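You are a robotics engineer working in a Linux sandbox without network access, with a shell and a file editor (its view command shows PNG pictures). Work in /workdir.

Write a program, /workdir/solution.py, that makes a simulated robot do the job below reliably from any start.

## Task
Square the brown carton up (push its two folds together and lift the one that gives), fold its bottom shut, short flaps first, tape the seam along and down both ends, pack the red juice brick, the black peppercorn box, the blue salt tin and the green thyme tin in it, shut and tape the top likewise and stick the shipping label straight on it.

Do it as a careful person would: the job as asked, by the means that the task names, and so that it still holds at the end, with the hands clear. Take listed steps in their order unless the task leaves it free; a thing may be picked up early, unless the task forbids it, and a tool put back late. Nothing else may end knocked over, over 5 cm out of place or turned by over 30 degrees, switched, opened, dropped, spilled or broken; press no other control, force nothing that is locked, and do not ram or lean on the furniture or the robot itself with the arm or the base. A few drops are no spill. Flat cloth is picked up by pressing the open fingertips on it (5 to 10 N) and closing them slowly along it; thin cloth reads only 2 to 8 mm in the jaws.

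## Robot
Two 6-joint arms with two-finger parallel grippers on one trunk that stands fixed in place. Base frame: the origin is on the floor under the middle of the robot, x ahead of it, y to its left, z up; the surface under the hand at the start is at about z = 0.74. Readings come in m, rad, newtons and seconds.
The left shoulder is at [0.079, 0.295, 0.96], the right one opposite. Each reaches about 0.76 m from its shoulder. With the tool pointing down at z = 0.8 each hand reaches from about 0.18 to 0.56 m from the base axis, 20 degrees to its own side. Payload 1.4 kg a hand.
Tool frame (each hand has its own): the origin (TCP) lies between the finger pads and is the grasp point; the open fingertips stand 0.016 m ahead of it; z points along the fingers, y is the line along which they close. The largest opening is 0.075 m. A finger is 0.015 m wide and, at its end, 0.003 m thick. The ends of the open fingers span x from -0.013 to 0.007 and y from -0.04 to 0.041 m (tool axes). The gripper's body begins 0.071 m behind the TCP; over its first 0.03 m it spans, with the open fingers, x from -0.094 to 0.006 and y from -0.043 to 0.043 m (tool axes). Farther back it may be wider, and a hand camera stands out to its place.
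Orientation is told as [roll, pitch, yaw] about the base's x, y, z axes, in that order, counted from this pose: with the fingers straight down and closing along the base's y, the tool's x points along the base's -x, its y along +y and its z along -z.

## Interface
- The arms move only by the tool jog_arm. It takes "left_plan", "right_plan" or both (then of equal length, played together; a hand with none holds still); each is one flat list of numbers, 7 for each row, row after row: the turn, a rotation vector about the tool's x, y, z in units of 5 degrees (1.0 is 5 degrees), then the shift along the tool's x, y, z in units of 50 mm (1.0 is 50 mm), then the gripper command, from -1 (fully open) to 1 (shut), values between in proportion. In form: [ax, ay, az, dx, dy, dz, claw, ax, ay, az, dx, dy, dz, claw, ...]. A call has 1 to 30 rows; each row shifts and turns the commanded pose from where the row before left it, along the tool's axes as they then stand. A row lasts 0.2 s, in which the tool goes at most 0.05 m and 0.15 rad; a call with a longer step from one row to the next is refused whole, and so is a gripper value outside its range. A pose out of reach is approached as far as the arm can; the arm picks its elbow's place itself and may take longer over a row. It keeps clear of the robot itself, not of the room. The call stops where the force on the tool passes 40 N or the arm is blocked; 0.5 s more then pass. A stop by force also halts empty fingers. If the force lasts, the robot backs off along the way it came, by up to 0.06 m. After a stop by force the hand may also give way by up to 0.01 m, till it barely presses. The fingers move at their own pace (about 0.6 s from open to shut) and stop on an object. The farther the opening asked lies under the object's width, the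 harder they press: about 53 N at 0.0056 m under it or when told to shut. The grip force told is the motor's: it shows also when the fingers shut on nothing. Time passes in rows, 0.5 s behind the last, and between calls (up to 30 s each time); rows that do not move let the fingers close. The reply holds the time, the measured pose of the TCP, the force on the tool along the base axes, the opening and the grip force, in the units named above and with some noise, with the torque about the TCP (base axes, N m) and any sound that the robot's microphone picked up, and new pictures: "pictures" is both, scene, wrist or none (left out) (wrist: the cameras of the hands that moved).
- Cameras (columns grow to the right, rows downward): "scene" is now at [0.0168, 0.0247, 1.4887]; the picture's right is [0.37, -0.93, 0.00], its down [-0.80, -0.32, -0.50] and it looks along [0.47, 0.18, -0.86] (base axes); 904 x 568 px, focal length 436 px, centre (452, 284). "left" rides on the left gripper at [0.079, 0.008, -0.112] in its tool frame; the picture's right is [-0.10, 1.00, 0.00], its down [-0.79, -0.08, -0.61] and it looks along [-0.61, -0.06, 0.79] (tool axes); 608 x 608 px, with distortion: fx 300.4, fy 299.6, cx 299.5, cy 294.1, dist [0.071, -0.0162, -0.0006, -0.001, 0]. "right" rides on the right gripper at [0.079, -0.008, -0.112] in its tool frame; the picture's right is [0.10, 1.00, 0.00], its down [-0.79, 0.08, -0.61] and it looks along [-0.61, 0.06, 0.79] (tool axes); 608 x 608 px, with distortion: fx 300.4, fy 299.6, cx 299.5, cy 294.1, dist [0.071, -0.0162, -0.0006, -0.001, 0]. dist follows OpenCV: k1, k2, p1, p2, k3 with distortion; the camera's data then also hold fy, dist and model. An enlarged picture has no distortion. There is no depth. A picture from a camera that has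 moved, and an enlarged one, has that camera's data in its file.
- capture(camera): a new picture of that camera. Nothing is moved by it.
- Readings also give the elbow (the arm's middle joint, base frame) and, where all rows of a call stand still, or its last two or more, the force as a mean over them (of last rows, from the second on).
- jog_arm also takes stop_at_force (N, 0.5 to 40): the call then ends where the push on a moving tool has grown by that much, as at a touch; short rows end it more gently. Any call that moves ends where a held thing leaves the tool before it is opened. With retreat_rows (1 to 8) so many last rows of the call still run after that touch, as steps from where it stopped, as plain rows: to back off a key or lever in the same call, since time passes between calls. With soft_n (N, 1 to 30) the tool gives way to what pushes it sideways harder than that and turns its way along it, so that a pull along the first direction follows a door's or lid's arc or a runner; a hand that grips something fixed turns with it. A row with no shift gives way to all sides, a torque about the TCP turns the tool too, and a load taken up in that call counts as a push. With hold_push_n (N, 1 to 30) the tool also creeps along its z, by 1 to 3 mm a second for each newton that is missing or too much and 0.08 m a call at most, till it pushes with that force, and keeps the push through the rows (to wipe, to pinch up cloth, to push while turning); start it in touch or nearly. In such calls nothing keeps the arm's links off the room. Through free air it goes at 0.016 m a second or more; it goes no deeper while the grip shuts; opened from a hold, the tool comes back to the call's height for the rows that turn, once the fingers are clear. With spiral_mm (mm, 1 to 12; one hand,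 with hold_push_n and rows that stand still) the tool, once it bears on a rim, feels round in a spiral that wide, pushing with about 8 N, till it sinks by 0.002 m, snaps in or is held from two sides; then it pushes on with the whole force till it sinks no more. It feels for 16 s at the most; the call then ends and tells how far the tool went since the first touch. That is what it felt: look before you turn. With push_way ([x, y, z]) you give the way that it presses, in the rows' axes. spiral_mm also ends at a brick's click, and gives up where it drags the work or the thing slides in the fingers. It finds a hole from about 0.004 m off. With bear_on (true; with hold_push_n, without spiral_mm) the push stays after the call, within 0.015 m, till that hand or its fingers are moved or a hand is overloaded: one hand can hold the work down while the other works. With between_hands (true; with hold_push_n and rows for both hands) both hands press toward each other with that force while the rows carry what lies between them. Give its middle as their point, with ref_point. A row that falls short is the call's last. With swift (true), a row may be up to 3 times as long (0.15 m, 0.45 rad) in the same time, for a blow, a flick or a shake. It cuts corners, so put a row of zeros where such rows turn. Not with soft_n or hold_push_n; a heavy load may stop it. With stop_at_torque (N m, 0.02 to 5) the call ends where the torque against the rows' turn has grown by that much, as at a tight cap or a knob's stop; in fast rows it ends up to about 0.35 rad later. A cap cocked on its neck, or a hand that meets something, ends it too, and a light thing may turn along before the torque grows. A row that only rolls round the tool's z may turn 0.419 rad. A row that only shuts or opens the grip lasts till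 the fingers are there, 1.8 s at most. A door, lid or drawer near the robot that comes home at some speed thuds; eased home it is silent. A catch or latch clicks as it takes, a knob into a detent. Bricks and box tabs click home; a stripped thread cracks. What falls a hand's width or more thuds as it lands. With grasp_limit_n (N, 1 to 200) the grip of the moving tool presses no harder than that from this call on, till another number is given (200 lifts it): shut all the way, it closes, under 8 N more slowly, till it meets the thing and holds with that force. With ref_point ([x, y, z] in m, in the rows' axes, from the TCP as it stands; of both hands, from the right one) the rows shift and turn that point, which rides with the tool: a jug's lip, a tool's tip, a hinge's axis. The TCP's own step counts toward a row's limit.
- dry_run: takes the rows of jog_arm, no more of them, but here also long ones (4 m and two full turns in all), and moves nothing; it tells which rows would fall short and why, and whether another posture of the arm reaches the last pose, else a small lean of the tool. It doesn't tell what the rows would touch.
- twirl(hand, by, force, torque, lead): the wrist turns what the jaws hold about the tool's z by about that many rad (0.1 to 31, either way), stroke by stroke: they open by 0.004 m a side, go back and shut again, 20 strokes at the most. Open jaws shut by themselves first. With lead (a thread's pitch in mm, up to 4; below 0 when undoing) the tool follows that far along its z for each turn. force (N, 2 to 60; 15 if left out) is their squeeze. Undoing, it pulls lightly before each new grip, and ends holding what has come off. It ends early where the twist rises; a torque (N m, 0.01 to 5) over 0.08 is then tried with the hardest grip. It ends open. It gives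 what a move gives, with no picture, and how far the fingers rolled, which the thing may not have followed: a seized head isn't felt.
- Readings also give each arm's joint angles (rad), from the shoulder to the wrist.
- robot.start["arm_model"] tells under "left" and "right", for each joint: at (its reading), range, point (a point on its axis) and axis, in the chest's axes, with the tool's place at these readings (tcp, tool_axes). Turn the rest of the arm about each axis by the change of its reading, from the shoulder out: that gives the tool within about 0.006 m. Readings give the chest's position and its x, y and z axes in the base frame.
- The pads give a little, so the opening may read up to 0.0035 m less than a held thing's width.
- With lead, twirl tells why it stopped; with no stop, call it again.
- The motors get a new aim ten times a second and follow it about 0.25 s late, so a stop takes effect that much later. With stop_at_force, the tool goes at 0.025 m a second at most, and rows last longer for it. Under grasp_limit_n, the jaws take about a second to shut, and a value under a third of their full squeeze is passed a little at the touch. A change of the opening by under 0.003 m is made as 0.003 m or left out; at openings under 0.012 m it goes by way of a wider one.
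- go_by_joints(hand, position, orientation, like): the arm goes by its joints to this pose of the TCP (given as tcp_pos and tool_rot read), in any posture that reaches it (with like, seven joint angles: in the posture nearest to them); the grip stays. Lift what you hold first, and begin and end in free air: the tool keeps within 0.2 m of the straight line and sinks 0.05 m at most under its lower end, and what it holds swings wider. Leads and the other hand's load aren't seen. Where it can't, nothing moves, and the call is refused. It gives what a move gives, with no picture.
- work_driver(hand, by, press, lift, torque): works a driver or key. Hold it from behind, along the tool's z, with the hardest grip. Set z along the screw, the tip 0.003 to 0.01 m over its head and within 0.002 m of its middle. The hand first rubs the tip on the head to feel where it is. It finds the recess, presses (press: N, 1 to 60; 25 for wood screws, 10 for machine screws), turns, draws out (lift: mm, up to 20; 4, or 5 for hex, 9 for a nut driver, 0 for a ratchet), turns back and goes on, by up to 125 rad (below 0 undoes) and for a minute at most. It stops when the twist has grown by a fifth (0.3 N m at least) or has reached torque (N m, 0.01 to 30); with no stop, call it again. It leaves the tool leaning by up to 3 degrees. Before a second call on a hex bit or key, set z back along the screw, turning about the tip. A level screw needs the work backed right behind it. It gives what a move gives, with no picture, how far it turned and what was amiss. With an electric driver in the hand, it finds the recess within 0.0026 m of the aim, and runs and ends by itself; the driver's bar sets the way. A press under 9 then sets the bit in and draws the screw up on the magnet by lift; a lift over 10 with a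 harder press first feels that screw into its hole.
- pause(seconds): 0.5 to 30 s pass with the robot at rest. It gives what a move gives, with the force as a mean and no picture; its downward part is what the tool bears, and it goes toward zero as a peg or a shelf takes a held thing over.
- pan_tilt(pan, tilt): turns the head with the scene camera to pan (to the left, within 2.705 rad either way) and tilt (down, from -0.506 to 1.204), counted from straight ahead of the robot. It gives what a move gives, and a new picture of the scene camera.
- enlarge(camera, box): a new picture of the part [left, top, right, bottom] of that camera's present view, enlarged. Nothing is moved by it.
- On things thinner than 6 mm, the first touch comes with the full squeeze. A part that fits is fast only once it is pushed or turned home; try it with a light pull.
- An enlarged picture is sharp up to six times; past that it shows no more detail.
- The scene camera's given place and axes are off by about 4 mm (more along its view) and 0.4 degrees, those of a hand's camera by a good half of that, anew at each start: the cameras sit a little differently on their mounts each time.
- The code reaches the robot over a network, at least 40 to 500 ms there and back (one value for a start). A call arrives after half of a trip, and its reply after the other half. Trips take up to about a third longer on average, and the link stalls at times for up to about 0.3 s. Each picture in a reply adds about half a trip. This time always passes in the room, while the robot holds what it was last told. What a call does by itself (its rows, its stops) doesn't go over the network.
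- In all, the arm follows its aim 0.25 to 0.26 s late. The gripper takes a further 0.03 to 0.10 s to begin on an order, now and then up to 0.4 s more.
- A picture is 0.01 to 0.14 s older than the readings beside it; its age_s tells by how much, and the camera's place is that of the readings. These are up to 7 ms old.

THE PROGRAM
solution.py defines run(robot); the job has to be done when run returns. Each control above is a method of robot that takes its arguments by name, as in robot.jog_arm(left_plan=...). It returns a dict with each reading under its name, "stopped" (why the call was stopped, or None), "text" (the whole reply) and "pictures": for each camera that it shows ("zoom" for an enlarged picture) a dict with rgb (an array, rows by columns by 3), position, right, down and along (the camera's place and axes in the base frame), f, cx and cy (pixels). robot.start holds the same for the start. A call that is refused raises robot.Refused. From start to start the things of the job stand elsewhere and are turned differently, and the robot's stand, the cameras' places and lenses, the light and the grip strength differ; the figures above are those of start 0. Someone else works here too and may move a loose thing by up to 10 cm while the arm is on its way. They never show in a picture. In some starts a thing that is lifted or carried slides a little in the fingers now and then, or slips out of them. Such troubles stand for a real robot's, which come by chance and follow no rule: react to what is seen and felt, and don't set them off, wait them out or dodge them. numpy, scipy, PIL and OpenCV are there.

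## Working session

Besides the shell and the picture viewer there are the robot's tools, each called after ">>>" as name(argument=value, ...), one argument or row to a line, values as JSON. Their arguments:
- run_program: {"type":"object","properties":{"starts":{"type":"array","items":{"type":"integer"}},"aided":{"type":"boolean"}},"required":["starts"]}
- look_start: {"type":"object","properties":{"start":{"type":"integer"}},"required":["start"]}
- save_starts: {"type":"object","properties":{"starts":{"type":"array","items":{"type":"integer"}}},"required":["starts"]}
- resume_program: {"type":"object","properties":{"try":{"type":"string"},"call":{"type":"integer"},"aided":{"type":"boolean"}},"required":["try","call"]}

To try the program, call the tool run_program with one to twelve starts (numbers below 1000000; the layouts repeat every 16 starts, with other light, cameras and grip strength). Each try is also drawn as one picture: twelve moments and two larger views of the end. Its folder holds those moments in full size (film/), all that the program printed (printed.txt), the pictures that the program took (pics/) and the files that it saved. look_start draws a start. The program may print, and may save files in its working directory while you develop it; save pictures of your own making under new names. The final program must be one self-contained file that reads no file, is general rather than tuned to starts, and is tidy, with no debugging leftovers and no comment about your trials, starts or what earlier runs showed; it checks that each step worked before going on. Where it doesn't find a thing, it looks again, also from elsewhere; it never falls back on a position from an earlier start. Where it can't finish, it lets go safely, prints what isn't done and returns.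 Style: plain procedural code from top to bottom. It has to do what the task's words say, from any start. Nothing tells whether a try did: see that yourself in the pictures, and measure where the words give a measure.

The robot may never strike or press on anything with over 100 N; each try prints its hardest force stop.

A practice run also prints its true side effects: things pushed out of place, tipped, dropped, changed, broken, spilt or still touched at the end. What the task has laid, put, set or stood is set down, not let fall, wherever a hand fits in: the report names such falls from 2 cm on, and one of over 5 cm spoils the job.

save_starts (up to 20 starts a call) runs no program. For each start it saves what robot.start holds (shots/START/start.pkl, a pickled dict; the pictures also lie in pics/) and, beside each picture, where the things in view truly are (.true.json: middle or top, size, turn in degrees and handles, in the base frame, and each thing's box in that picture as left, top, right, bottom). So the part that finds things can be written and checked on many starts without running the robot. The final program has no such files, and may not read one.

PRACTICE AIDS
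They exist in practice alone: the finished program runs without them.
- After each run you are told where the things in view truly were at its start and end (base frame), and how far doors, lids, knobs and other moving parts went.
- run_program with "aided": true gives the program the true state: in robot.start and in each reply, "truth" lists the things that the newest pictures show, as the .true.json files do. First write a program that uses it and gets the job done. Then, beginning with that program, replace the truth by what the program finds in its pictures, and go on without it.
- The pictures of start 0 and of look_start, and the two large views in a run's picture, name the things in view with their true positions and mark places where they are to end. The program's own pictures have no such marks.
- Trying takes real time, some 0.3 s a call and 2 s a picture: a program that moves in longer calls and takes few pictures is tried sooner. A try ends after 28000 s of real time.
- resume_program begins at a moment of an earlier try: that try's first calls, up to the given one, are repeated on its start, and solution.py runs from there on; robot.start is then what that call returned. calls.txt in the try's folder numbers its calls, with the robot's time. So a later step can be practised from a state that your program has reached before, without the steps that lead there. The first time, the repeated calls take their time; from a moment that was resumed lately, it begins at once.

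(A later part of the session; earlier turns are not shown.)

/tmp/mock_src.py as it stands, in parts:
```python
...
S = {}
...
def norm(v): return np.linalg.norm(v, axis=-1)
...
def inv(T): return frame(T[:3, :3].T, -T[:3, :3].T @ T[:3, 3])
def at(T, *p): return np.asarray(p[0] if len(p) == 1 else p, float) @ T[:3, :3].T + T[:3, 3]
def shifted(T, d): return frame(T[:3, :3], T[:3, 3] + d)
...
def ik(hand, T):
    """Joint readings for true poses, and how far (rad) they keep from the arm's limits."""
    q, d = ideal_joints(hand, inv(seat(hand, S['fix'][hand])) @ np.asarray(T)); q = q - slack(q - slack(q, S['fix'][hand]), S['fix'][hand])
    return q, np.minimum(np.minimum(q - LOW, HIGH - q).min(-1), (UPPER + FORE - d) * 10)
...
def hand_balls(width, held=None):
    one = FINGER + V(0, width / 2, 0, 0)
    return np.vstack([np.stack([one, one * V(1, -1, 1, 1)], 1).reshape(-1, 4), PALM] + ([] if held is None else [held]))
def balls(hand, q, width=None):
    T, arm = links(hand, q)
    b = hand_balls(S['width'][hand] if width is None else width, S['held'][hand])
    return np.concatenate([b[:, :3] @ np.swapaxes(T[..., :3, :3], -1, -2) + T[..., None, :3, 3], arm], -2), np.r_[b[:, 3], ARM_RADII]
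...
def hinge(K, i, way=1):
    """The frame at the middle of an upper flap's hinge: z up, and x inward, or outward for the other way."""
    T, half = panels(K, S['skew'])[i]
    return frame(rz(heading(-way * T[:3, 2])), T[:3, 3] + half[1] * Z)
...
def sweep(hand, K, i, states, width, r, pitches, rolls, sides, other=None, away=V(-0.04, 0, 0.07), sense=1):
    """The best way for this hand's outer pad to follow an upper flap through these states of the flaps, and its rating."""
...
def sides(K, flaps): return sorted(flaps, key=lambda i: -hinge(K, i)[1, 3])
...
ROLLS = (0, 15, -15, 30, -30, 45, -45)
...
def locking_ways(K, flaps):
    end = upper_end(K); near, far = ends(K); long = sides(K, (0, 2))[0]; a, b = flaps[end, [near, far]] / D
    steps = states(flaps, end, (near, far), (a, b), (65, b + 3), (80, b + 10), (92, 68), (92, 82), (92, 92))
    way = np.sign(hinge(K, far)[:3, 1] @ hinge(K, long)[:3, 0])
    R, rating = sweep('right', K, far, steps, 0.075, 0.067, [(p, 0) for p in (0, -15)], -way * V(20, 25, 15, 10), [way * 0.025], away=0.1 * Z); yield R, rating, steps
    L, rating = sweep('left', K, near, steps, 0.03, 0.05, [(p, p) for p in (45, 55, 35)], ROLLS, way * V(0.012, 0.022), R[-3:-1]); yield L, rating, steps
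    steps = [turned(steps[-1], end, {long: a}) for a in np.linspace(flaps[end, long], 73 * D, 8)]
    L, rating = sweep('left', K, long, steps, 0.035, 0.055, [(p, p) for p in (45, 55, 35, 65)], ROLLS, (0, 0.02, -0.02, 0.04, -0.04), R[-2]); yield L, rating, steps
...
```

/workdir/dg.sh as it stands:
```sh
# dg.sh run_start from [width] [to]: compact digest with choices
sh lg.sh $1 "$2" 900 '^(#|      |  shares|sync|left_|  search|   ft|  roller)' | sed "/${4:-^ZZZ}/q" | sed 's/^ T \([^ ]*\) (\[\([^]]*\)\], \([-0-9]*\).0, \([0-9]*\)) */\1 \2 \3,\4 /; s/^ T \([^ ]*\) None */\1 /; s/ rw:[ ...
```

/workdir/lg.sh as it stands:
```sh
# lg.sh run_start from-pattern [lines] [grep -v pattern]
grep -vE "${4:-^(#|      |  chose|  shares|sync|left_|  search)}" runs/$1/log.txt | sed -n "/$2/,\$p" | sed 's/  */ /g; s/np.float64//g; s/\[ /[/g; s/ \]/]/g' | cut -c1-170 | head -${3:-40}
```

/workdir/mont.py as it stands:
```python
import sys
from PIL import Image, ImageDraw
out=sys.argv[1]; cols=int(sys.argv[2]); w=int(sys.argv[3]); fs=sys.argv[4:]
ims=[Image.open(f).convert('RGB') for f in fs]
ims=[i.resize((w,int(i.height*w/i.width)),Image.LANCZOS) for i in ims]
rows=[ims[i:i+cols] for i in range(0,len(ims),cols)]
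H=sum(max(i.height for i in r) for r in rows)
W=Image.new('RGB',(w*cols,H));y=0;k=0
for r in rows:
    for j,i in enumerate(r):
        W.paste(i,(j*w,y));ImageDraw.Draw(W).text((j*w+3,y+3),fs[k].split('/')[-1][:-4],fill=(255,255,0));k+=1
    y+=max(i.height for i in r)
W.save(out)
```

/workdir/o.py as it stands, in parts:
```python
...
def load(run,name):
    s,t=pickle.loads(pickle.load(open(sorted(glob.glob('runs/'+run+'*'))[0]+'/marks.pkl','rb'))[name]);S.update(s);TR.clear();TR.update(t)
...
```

```bash
cd /workdir; sh dg.sh 091_start22 'MARK creased0' 1200 'MARK locked0'; grep -n -B5 -A1 "does not get down" runs/091_start17/log.txt | head -8 | cut -c1-170; for s in 17 30; do SKIP=fold sh dg.sh 091_start$s 'MARK locked0' 1900 'BEGIN packing'; done
```

```text
MARK creased0 256|STEP lock_short_flaps 256 382| chose right [(0,0),-20.0,.025,90] .008 {}| chose left [(45,45),0,.012,-90] .008 {}| chose left [(65,65),30,0,-90] .0013 {'arm': (.001,7)}|fold .416,-.133,.869 -23,90 b:-45 l:48 lw:87 r:47|fold .415,-.134,.869 -23,90 b:-45 l:62 lw:86 r:60|fold .417,-.136,.869 -23,90 b:-45 f:-2 l:79 lw:87 r:66|fold .418,-.137,.869 -23,90 b:-45 l:100 lw:87 r:77|fold .418,-.137,.869 -23,90 b:-45 l:100 lw:87 r:88|fold .418,-.137,.869 -23,90 b:-45 l:100 lw:87 r:97|held .417,-.136,.869 -23,90 b:-45 l:101 lw:88 r:102|fold .417,-.136,.869 -23,90 b:-45 l:100 lw:88 r:101|fold .417,-.136,.869 -23,90 b:-30 l:100 lw:88 r:101|fold .416,-.138,.869 -23,89 b:-9 l:101 lw:88 r:101|fold .416,-.138,.869 -23,89 b:9 l:100 lw:88 r:101|fold .416,-.139,.869 -23,90 b:26 ftf:3 l:100 lw:87 r:100|fold .416,-.14,.869 -23,90 b:38 ftf:4 l:100 lw:87 r:100|fold .414,-.143,.869 -23,90 b:38 btf:-2 ftf:6 l:99 lw:87 r:100|fold .412,-.147,.869 -24,90 b:39 btf:-4 ftf:7 l:99 lw:88 r:100|over .413,-.147,.869 -25,90 b:79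 l:88 lw:87 r:89| M .64 K [.445 -.087 .869] 157.3 skew 87.4 [[8,86,34,86],[2,0,0,1]]|STEP lock_short_flaps 288 425| chose right [(0,0),-20.0,.025,90] .007 {'carton': (.007,3)}| 

931-#519 t=789.8 l p=[0.4584 0.2288 0.7888] F=[ 0.6 -0.6 -2.9] o=0.0659
932-#520 t=790.6 l p=[0.4588 0.2287 0.7889] F=[ 0.5 -0.4 -2.4] o=0.0659
933-#521 t=791.8 l p=[0.4616 0.2293 0.7677] F=[  2.9  -0.6 -10.2] o=0.0659
934-#522 t=792.6 l p=[0.4593 0.2306 0.7633] F=[  3.8  -1.1 -12.9] o=0.0659
935-#523 t=793.5 l p=[0.459  0.2296 0.7631] F=[  3.8  -1.2 -12.8] o=0.0659
936:TROUBLE the hand does not get down on the black peppercorn box
937-sync left [ 0.2 -0.2 -0.6] 794.3 t: 794.3
--
MARK locked0 281|STEP break_crease 281 416| chose left [-60,.07,90] .0095 {'carton': (.009,5)}| chose right [-60,-.07,-90] -1.0002 {'reach': (-.0,5,[.9,.8,1.3,1.5,-1.2,-1.9]),'carton': (-.033,5)}| M .74 K [.401 -.031 .869] 150.0 skew 89.1 [[19,86,29,86],[2,-1,0,1]]|STEP shut_long_flaps 296 438| chose left [(25,10),12,-.02,-90] .008 {}| chose right [(45,45),0,-.015,90] .008 {}| M .73 K [.391 -.049 .869] 152.1 skew 89.4 [[46,85,28,86],[1,0,-1,1]]|STEP shut_long_flaps 315 464| chose left [(25,10),12,-.02,-90] .008 {}| chose right [(45,45),0,-.015,90] .008 {}| M .80 K [.387 -.056 .869] 152.9 skew 89.5 [[48,85,51,86],[0,0,0,1]]|MARK s5 334|BEGIN taping the bottom 334 489|STEP run_tape 334 489| at gun .87 [.259 -.429 .769] 28 err [1 3 0] 2.0| chose right [] .015 {}| at gun .89 [.26 -.429 .769] 27 err [2 3 0] 1.2| gun lifted off (array([-3.,-1.,1.]),0,0) F [-1.6 -.4 .8] o .022| chose right [] -.0066 {'mast': (-.007,5)}| chose left [.07,0,20,180,180] .015 {}| chose left [.02,-.036,20,90,0] .0108 {'arm': (.011,0)}|48 .351,-.125,.869 -27,90 b:53 f:53 l:87 lw:90 r:87|59 .351,-.125,.869 -28,90 b:63 f:63 l:88 lw:90 r:88|72 .351,-.125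,.869 -28,90 b:80 f:81 l:89 lw:90 r:89|90 .35,-.126,.869 -28,90 b:90 f:90 l:90 lw:90 r:90| rip rip rip rip rip rip rip rip rip rip rip rip rip rip rip rip rip| M .83 K [.385 -.058 .869] 152.8 skew 89.6 [[90,90,84,90],[2,0,0,1]]|MARK s6 410|BEGIN turning the carton over 410 604|STEP tip_over 410 604| chose left [140] .012 {}| chose right [140] .012 {}| tip [.4 .] 1|1 .363,-.133,.87 -23,90 b:90 f:90 l:90 lw:90 r:90|2 .4,-.079,.873 -1,91 b:90 f:90 l:90 lw:90 r:90|2 .4,-.079,.872 -1,91 b:90 f:90 l:90 lw:90 r:90|3 .4,-.079,.886 -1,91 b:90 f:90 l:90 lw:90 r:90|4 .398,-.078,.902 -1,91 b:90 f:90 l:90 lw:90 r:90|5 .398,-.079,.912 -1,91 b:90 f:90 l:90 lw:90 r:90|6 .399,-.079,.92 0,91 b:90 f:90 l:90 lw:90 r:90|7 .398,-.079,.911 0,90 b:90 f:90 l:90 lw:90 r:90|8 .3

MARK locked0 282|STEP break_crease 282 496| chose left [-45,.07,90] .01 {}| chose right [-60,-.04,90] -.0075 {'carton': (-.007,5)}| M .80 K [.418 -.042 .869] 157.9 skew 89.6 [[19,86,36,86],[6,0,0,1]]|STEP shut_long_flaps 297 521| chose left [(25,10),24,0,-90] .008 {}| chose right [(45,45),0,-.03,90] .008 {}| M .82 K [.416 -.046 .869] 158.4 skew 89.7 [[44,86,49,86],[6,0,1,1]]|MARK s5 316|BEGIN taping the bottom 316 554|STEP run_tape 316 554| at gun .88 [.369 -.482 .769] 21 err [2 3 0] 1.6| chose right [] .015 {}| at gun .79 [.368 -.484 .769] 20 err [1 1 0] 1.0| gun lifted off (array([-2.,1.,-1.]),0,1) F [-2.1 -.6 1.2] o .0218| chose right [] .012 {}| chose left [.07,0,20,180,180] .015 {}| chose left [.02,-.036,20,90,0] .0094 {'reach': (.09,0,[-.5,.7,1.0,1.4,-.3,-1.6]),'arm': (.011,0)}|44 .388,-.117,.869 -22,90 b:51 f:48 l:87 lw:90 r:87|57 .387,-.117,.869 -22,90 b:63 f:61 l:88 lw:90 r:88|72 .387,-.115,.869 -23,90 b:78 f:77 l:89 lw:90 r:89|90 .386,-.117,.869 -22,90 b:90 f:90 l:90 lw:90 r:90| rip rip rip rip rip rip rip rip rip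 rip rip rip rip rip rip|UNREACHABLE left [-.501 .7574 .8002 1.5627 -.3343 -1.6202] -.027667473263012887| M .84 K [.414 -.045 .869] 158.4 skew 89.5 [[90,90,85,90],[6,0,1,1]]|MARK s6 391|BEGIN turning the carton over 391 690|STEP tip_over 391 690| chose left [140] .012 {}| chose right [140] .012 {}| tip [.43 .] 1|1 .394,-.121,.871 -18,91 b:90 f:90 l:90 lw:90 r:90|2 .43,-.08,.875 -2,92 b:90 f:90 l:90 lw:90 r:90|2 .43,-.079,.874 -2,92 b:90 f:90 l:90 lw:90 r:90|3 .429,-.079,.885 -1,91 b:90 f:90 l:90 lw:90 r:90|4 .428,-.078,.9 1,90 b:90 f:90 l:90 lw:90 r:90|5 .429,-.077,.908 2,89 b:90 f:90 l:90 lw:90 r:90|6 .429,-.076,.915 3,87 b:90 f:90 l:90 lw:90 r:90|7 .428,-.077,.908 4,88 b:90 f:90 l:90 lw:90 r:90|8 .426,-.078,.888 9,88 b:90 f:90 l:90 lw:90 r:90|9 .425,-.077,.864 119,88 b:90 f:90 l:90 lw:90 r:90|10 .428,-.077,.849 135,89 b:90 f:90 l:90 lw:90 r:90|-2 
```

View /workdir/runs/091_start30/film.png

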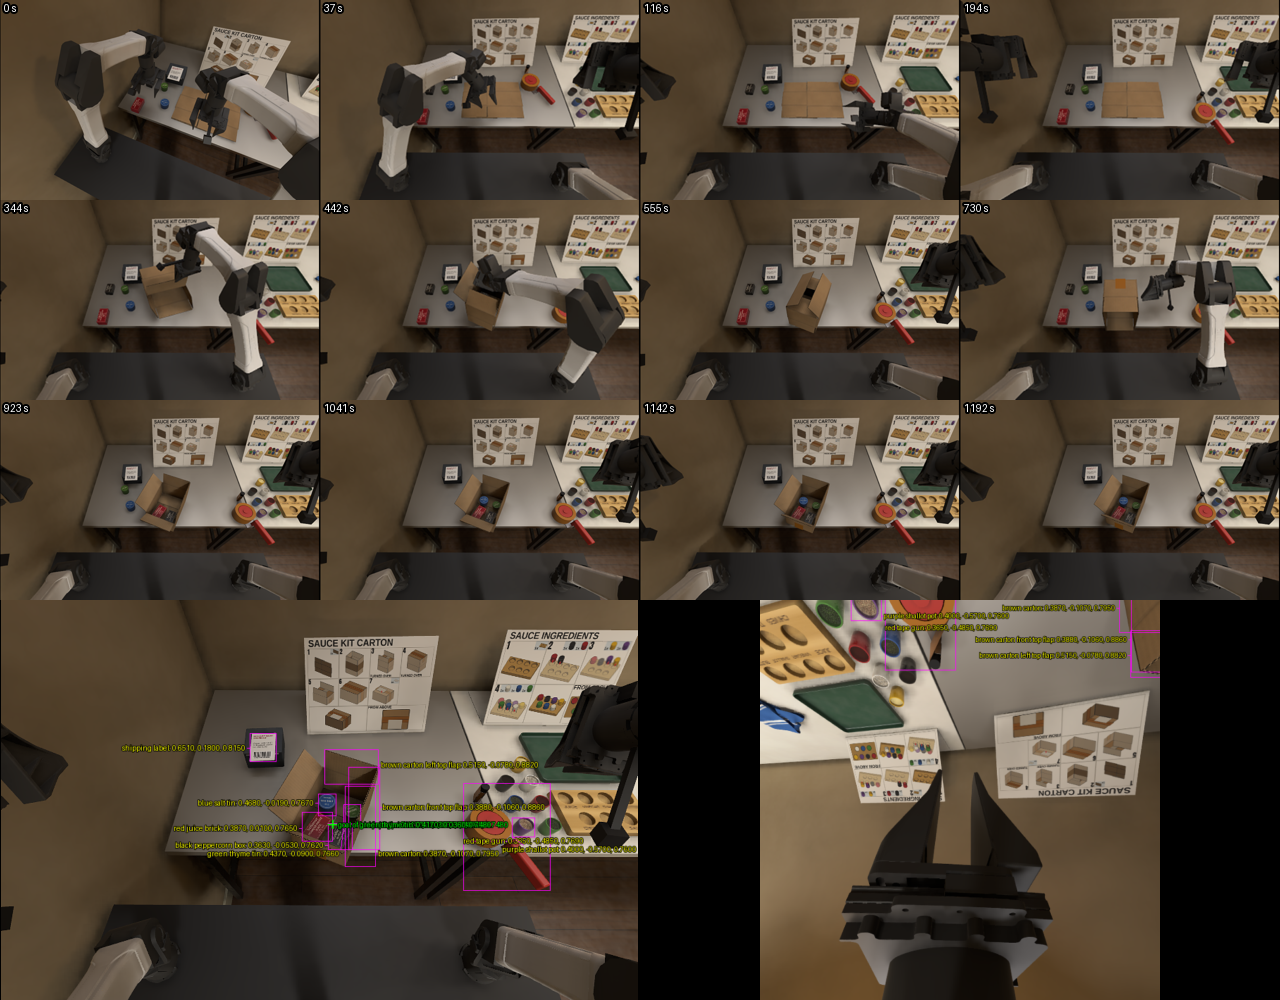

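```bash
cd /workdir; for s in 21 22 17 30; do echo "== $s"; sed -n '/MARK creased0/,/== measured/p' runs/091_start$s/log.txt | grep "chose" | cut -c1-90| sed 's/np.float64//g'; sed -n '/MARK creased0/,/== measured/p' runs/091_start$s/log.txt | sed -n '/T held/,$p' | grep -A1 "T fold\|T over" | grep -v "^--" | paste - - | sed 's/.*bbf:/b:/; s/ [lr]w:[0-9]*//g; s/  */ /g; s/\[ /[/g; s/ \]/]/g; s/0\././g' | tail -6; done
```

```text
== 21
  chose right [(0, 0), (-20.0), (0.025), 90] 0.008 {}
  chose left [(55, 55), 0, (0.012), -90] 0.008 {}
  chose left [(65, 65), 15, 0, -90] 0.0016 {'reach': ((0.07), 0, [-0.1, 0.8, 0.9, 1.5, -1.
  chose left [1, 0.5] 0.0018 {'carton': ((0.002), 0), 'arm': ((0.003), 0)}
  chose right [1, 0] 0.005 {}
b:-7 lbf:91 rbf:98	 l [-.004 .076 -.121] [-.4 -2.8 -1.4] r [-.011 -.013 -.044] [1.8 4.3 4.6]
b:12 lbf:90 rbf:98	 l [-.006 .059 -.122] [.6 -2.2 .1] r [-.01 -.012 -.044] [1.7 4. 4.5]
b:28 lbf:90 rbf:98	 l [-.005 .046 -.115] [-.4 -2.9 1.3] r [-.01 -.011 -.044] [1.7 3.7 4.5]
b:30 lbf:90 rbf:98	 l [-.006 .043 -.114] [-2.7 -7.9 4.1] r [-.01 -.012 -.044] [1.7 3. 4.5]
b:31 ftf:4 lbf:88 rbf:98	 l [-.007 .038 -.112] [-4.8 -1.5 7.5] r [-.01 -.018 -.044] [1.3 2.8 5.3]
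b:32 ftf:8 lbf:86 rbf:97	 l [-.006 .033 -.111] [-6. -11.7 9.8] r [-.009 -.025 -.044] [1.2 2.3 5.8]
== 22
  chose right [(0, 0), (-20.0), (0.025), 90] 0.008 {}
  chose left [(45, 45), 0, (0.012), -90] 0.008 {}
  chose left [(65, 65), 30, 0, -90] 0.0013 {'arm': ((0.001), 7)}
b:9 lbf:100 rbf:101	 l [-. .059 -.119] [.2 -2.6 .4] r [-.003 -.014 -.04] [.7 3.5 3.5]
b:26 ftf:3 lbf:100 rbf:100	 l [. .046 -.112] [-1. -3.6 .9] r [-.003 -.012 -.041] [.6 2.7 3.5]
b:38 ftf:4 lbf:100 rbf:100	 l [-. .037 -.107] [-1.4 -4.7 3.2] r [-.003 -.012 -.041] [.5 2. 3.5]
b:38 btf:-2 ftf:6 lbf:99 rbf:100	 l [-.001 .034 -.106] [-4.3 -7.8 5.9] r [-.002 -.016 -.041] [.4 1.5 3.8]
b:39 btf:-4 ftf:7 lbf:99 rbf:100	 l [-.003 .029 -.105] [-5. -8.2 7.9] r [-.003 -.023 -.04] [.6 1.2 4.3]
b:79 lbf:88 rbf:89	 l [-.006 .019 -.078] [-1.6 -2.2 9.1] r [.005 -.339 -.272] [-.5 .2 .3]
== 17
  chose right [(0, 0), (-20.0), (0.025), 90] 0.008 {}
  chose left [(55, 55), 0, (0.012), -90] 0.008 {}
  chose left [(65, 65), 30, 0, -90] -0.0019 {'arm': ((-0.002), 7)}
b:11 lbf:102 rbf:99	 l [-.003 .06 -.124] [-1.3 -3.7 .5] r [-.003 -.013 -.042] [.7 3.6 4.2]
b:27 lbf:102 rbf:99	 l [-.003 .047 -.117] [-1.6 -4.2 1.3] r [-.003 -.013 -.042] [.7 3.2 4.1]
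b:36 lbf:102 rbf:99	 l [-.004 .039 -.112] [-3.2 -6.7 3.4] r [-.003 -.013 -.042] [.7 2.6 4.3]
b:36 ftf:3 lbf:101 rbf:99	 l [-.004 .036 -.11] [-6.7 -1.6 6.6] r [-.003 -.018 -.042] [.6 2.2 4.6]
b:40 ftf:6 lbf:102 rbf:99	 l [-.004 .029 -.107] [-7.3 -1.6 9.4] r [-.003 -.028 -.04] [.6 2.2 5.2]
b:90 lbf:90 rbf:90	 l [-.005 .016 -.072] [-1.4 -1.4 8.] r [-.092 -.366 -.29] [-1. .5 .7]
== 30
  chose right [(0, 0), (-20.0), (0.025), 90] 0.008 {}
  chose left [(55, 55), 0, (0.012), -90] 0.008 {}
  chose left [(65, 65), 15, 0, -90] 0.0001 {'arm': ((0.0), 8)}
b:15 lbf:95 rbf:96	 l [-.007 .057 -.123] [1.3 -1.4 .6] r [-.01 -.011 -.046] [1.6 4.5 5.3]
b:30 lbf:95 rbf:96	 l [-.006 .045 -.117] [-.1 -2.6 1.4] r [-.01 -.011 -.046] [1.7 4.1 5.3]
b:40 lbf:94 rbf:96	 l [-.006 .037 -.112] [-.5 -4.4 3.4] r [-.01 -.011 -.046] [1.7 3.4 5.3]
b:41 lbf:93 rbf:96	 l [-.006 .034 -.11] [-2.8 -8. 6.5] r [-.01 -.014 -.046] [1.6 2.7 5.4]
b:43 ftf:4 lbf:92 rbf:97	 l [-.006 .03 -.108] [-3.3 -8.8 9.4] r [-.01 -.019 -.044] [1.7 1.9 5.4]
b:90 btf:4 lbf:90 rbf:90	 l [-.005 .016 -.071] [-1.1 -1.2 8.1] r [-.008 -.353 -.267] [-.9 -.2 .6]
```

```bash
cd /workdir; cat o.py; cat > t12.py <<'EOF'
from o import *
load('091_start22','creased0')
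K=S['K'];(R,_,short),(L,_,_),(M,_,first)=locking_ways(K,S['flaps']);long=sides(K,(0,2))[0];H=hinge(K,long)
G['S']['quiet']=False
for w in (0.035,0.0):
  for p in (35,45,55,65):
    M,r=sweep('left', K, long, first, w, 0.055, [(p,p)], ROLLS, (0,0.02,-0.02,0.04,-0.04), R[-2])
    out=[]
    for sh in (0,0.013):
        O,o=balls('right',ik('right',shifted(R[-2],-sh*H[:3,0]))[0],0.075)
        for T in M[4:-1]:
            Pp,rr=balls('left',ik('left',T)[0],w);d=norm(Pp[:,None]-O)-rr[:,None]-o;i,j=np.unravel_index(d.argmin(),d.shape);out.append('%d(%d,%d)'%(d.min()*1e3,i,j))
        out.append('|')
    print(w,p,round(r,2),*out)
print(np.round(at(inv(H),at(R[-2],hand_balls(0.075)[[0,16,22,26],:3])),3))
EOF
python t12.py
```

```text
# offline helper: from o import *; load('082_start10','surveyed'); p=pic(file)
import json,glob,time,sys,pickle,re
for f in sorted(glob.glob('src/*.py')): exec(compile(open(f).read(),f,'exec'),globals())
def P(*a): print(*a)
def load(run,name):
    s,t=pickle.loads(pickle.load(open(sorted(glob.glob('runs/'+run+'*'))[0]+'/marks.pkl','rb'))[name]);S.update(s);TR.clear();TR.update(t)
def joints(h): return S['aim'][h]
def pic(f):
    p=json.load(open(f[:-4]+'.json'));p={k:(np.array(v) if isinstance(v,list) else v) for k,v in p.items()};p['rgb']=cv2.imread(f)[:,:,::-1].copy();p=picture(p)
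    if 'zoom' in f or 'scene' in f: p['T']=p['T']@nudge(S.get('head',np.zeros(6)))
    return p
  chose right [(0, 0), np.float64(-20.0), np.float64(0.025), 90] 0.008 {}
  chose left [(45, 45), 0, np.float64(0.012), -90] 0.008 {}
  chose left [(65, 65), 30, 0, -90] 0.0013 {'arm': ((0.001), 7)}Traceback (most recent call last):
  File "/workdir/t12.py", line 4, in <module>
    G['S']['quiet']=False
    ^
NameError: name 'G' is not defined
```

```bash
cd /workdir; sed -i "s/^G\['S'\].*//" t12.py; python t12.py | sed 's/np.float64//g' | cut -c1-150 | tail -20
```

```text
  chose left [(35, 35), 45, -0.04, -90] -0.0067 {'arm': ((-0.007), 8)}
0.035 35 -0.83 4(5,22) -3(7,22) -13(11,22) -9(17,22) -15(17,22) | -4(5,22) -8(11,22) -7(11,22) -6(9,20) -9(15,20) |
  chose left [(45, 45), 45, -0.04, -90] -0.006 {'arm': ((-0.006), 6)}
0.035 45 -0.75 8(5,22) -3(5,22) -5(11,22) -7(15,22) -11(17,22) | -3(5,22) -7(7,22) -13(11,22) -10(17,22) -14(17,22) |
  chose left [(55, 55), 30, 0.02, -90] -0.0046 {'arm': ((-0.005), 6)}
0.035 55 -0.58 25(3,23) 15(3,23) 13(7,23) 11(13,31) 10(3,17) | 16(3,23) 10(3,23) 3(13,31) 0(19,31) 0(19,31) |
  chose left [(65, 65), 30, 0, -90] 0.0013 {'arm': ((0.001), 7)}
0.035 65 0.17 30(1,31) 21(1,31) 20(5,31) 15(13,22) 12(19,22) | 21(1,31) 15(5,31) 12(13,32) 8(13,22) 1(19,22) |
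  chose left [(35, 35), 45, -0.04, -90] 0.008 {}
0.0 35 1.0 39(5,22) 28(9,22) 17(15,22) 11(17,22) 6(21,22) | 28(9,22) 17(11,22) 5(15,22) 0(17,22) -4(21,22) |
  chose left [(45, 45), 30, 0.02, -90] 0.008 {}
0.0 45 1.0 52(3,23) 42(7,23) 34(19,32) 23(36,32) 18(36,32) | 42(3,23) 33(7,23) 22(19,32) 10(36,32) 6(36,32) |
  chose left [(55, 55), 30, 0, -90] 0.008 {}
0.0 55 1.0 57(5,22) 45(13,22) 35(13,22) 27(19,22) 25(36,22) | 47(9,22) 34(13,22) 24(19,22) 15(19,22) 12(36,22) |
  chose left [(65, 65), 30, 0, -90] 0.008 {}
0.0 65 1.0 59(5,22) 50(9,22) 42(13,22) 37(19,22) 37(19,22) | 50(5,22) 40(13,22) 32(13,22) 25(19,22) 26(36,22) |
[[ 0.096 -0.042 -0.002]
 [ 0.074 -0.047  0.056]
 [ 0.046 -0.05   0.096]
 [ 0.222 -0.012  0.096]]
```

```bash
cd /workdir; ls runs/091_start22/fit_2[5-9]* runs/091_start21/fit_2[3-9]* runs/091_start30/fit_[56]*[0-9].jpg | tr '\n' ' '; python mont.py /tmp/m.png 3 560 runs/091_start22/fit_28[0-9].jpg runs/091_start21/fit_25[0-9].jpg $(ls runs/091_start30/fit_60*[0-9].jpg | head -1)
```

```text
runs/091_start21/fit_235.jpg runs/091_start21/fit_237_blue.jpg runs/091_start21/fit_253.jpg runs/091_start21/fit_287.jpg runs/091_start21/fit_289_blue.jpg runs/091_start21/fit_292_blue.jpg runs/091_start22/fit_255.jpg runs/091_start22/fit_287.jpg runs/091_start30/fit_517.jpg runs/091_start30/fit_539.jpg runs/091_start30/fit_561.jpg runs/091_start30/fit_584.jpg runs/091_start30/fit_606.jpg runs/091_start30/fit_629.jpg runs/091_start30/fit_643.jpg runs/091_start30/fit_656.jpg runs/091_start30/fit_673.jpg 
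```

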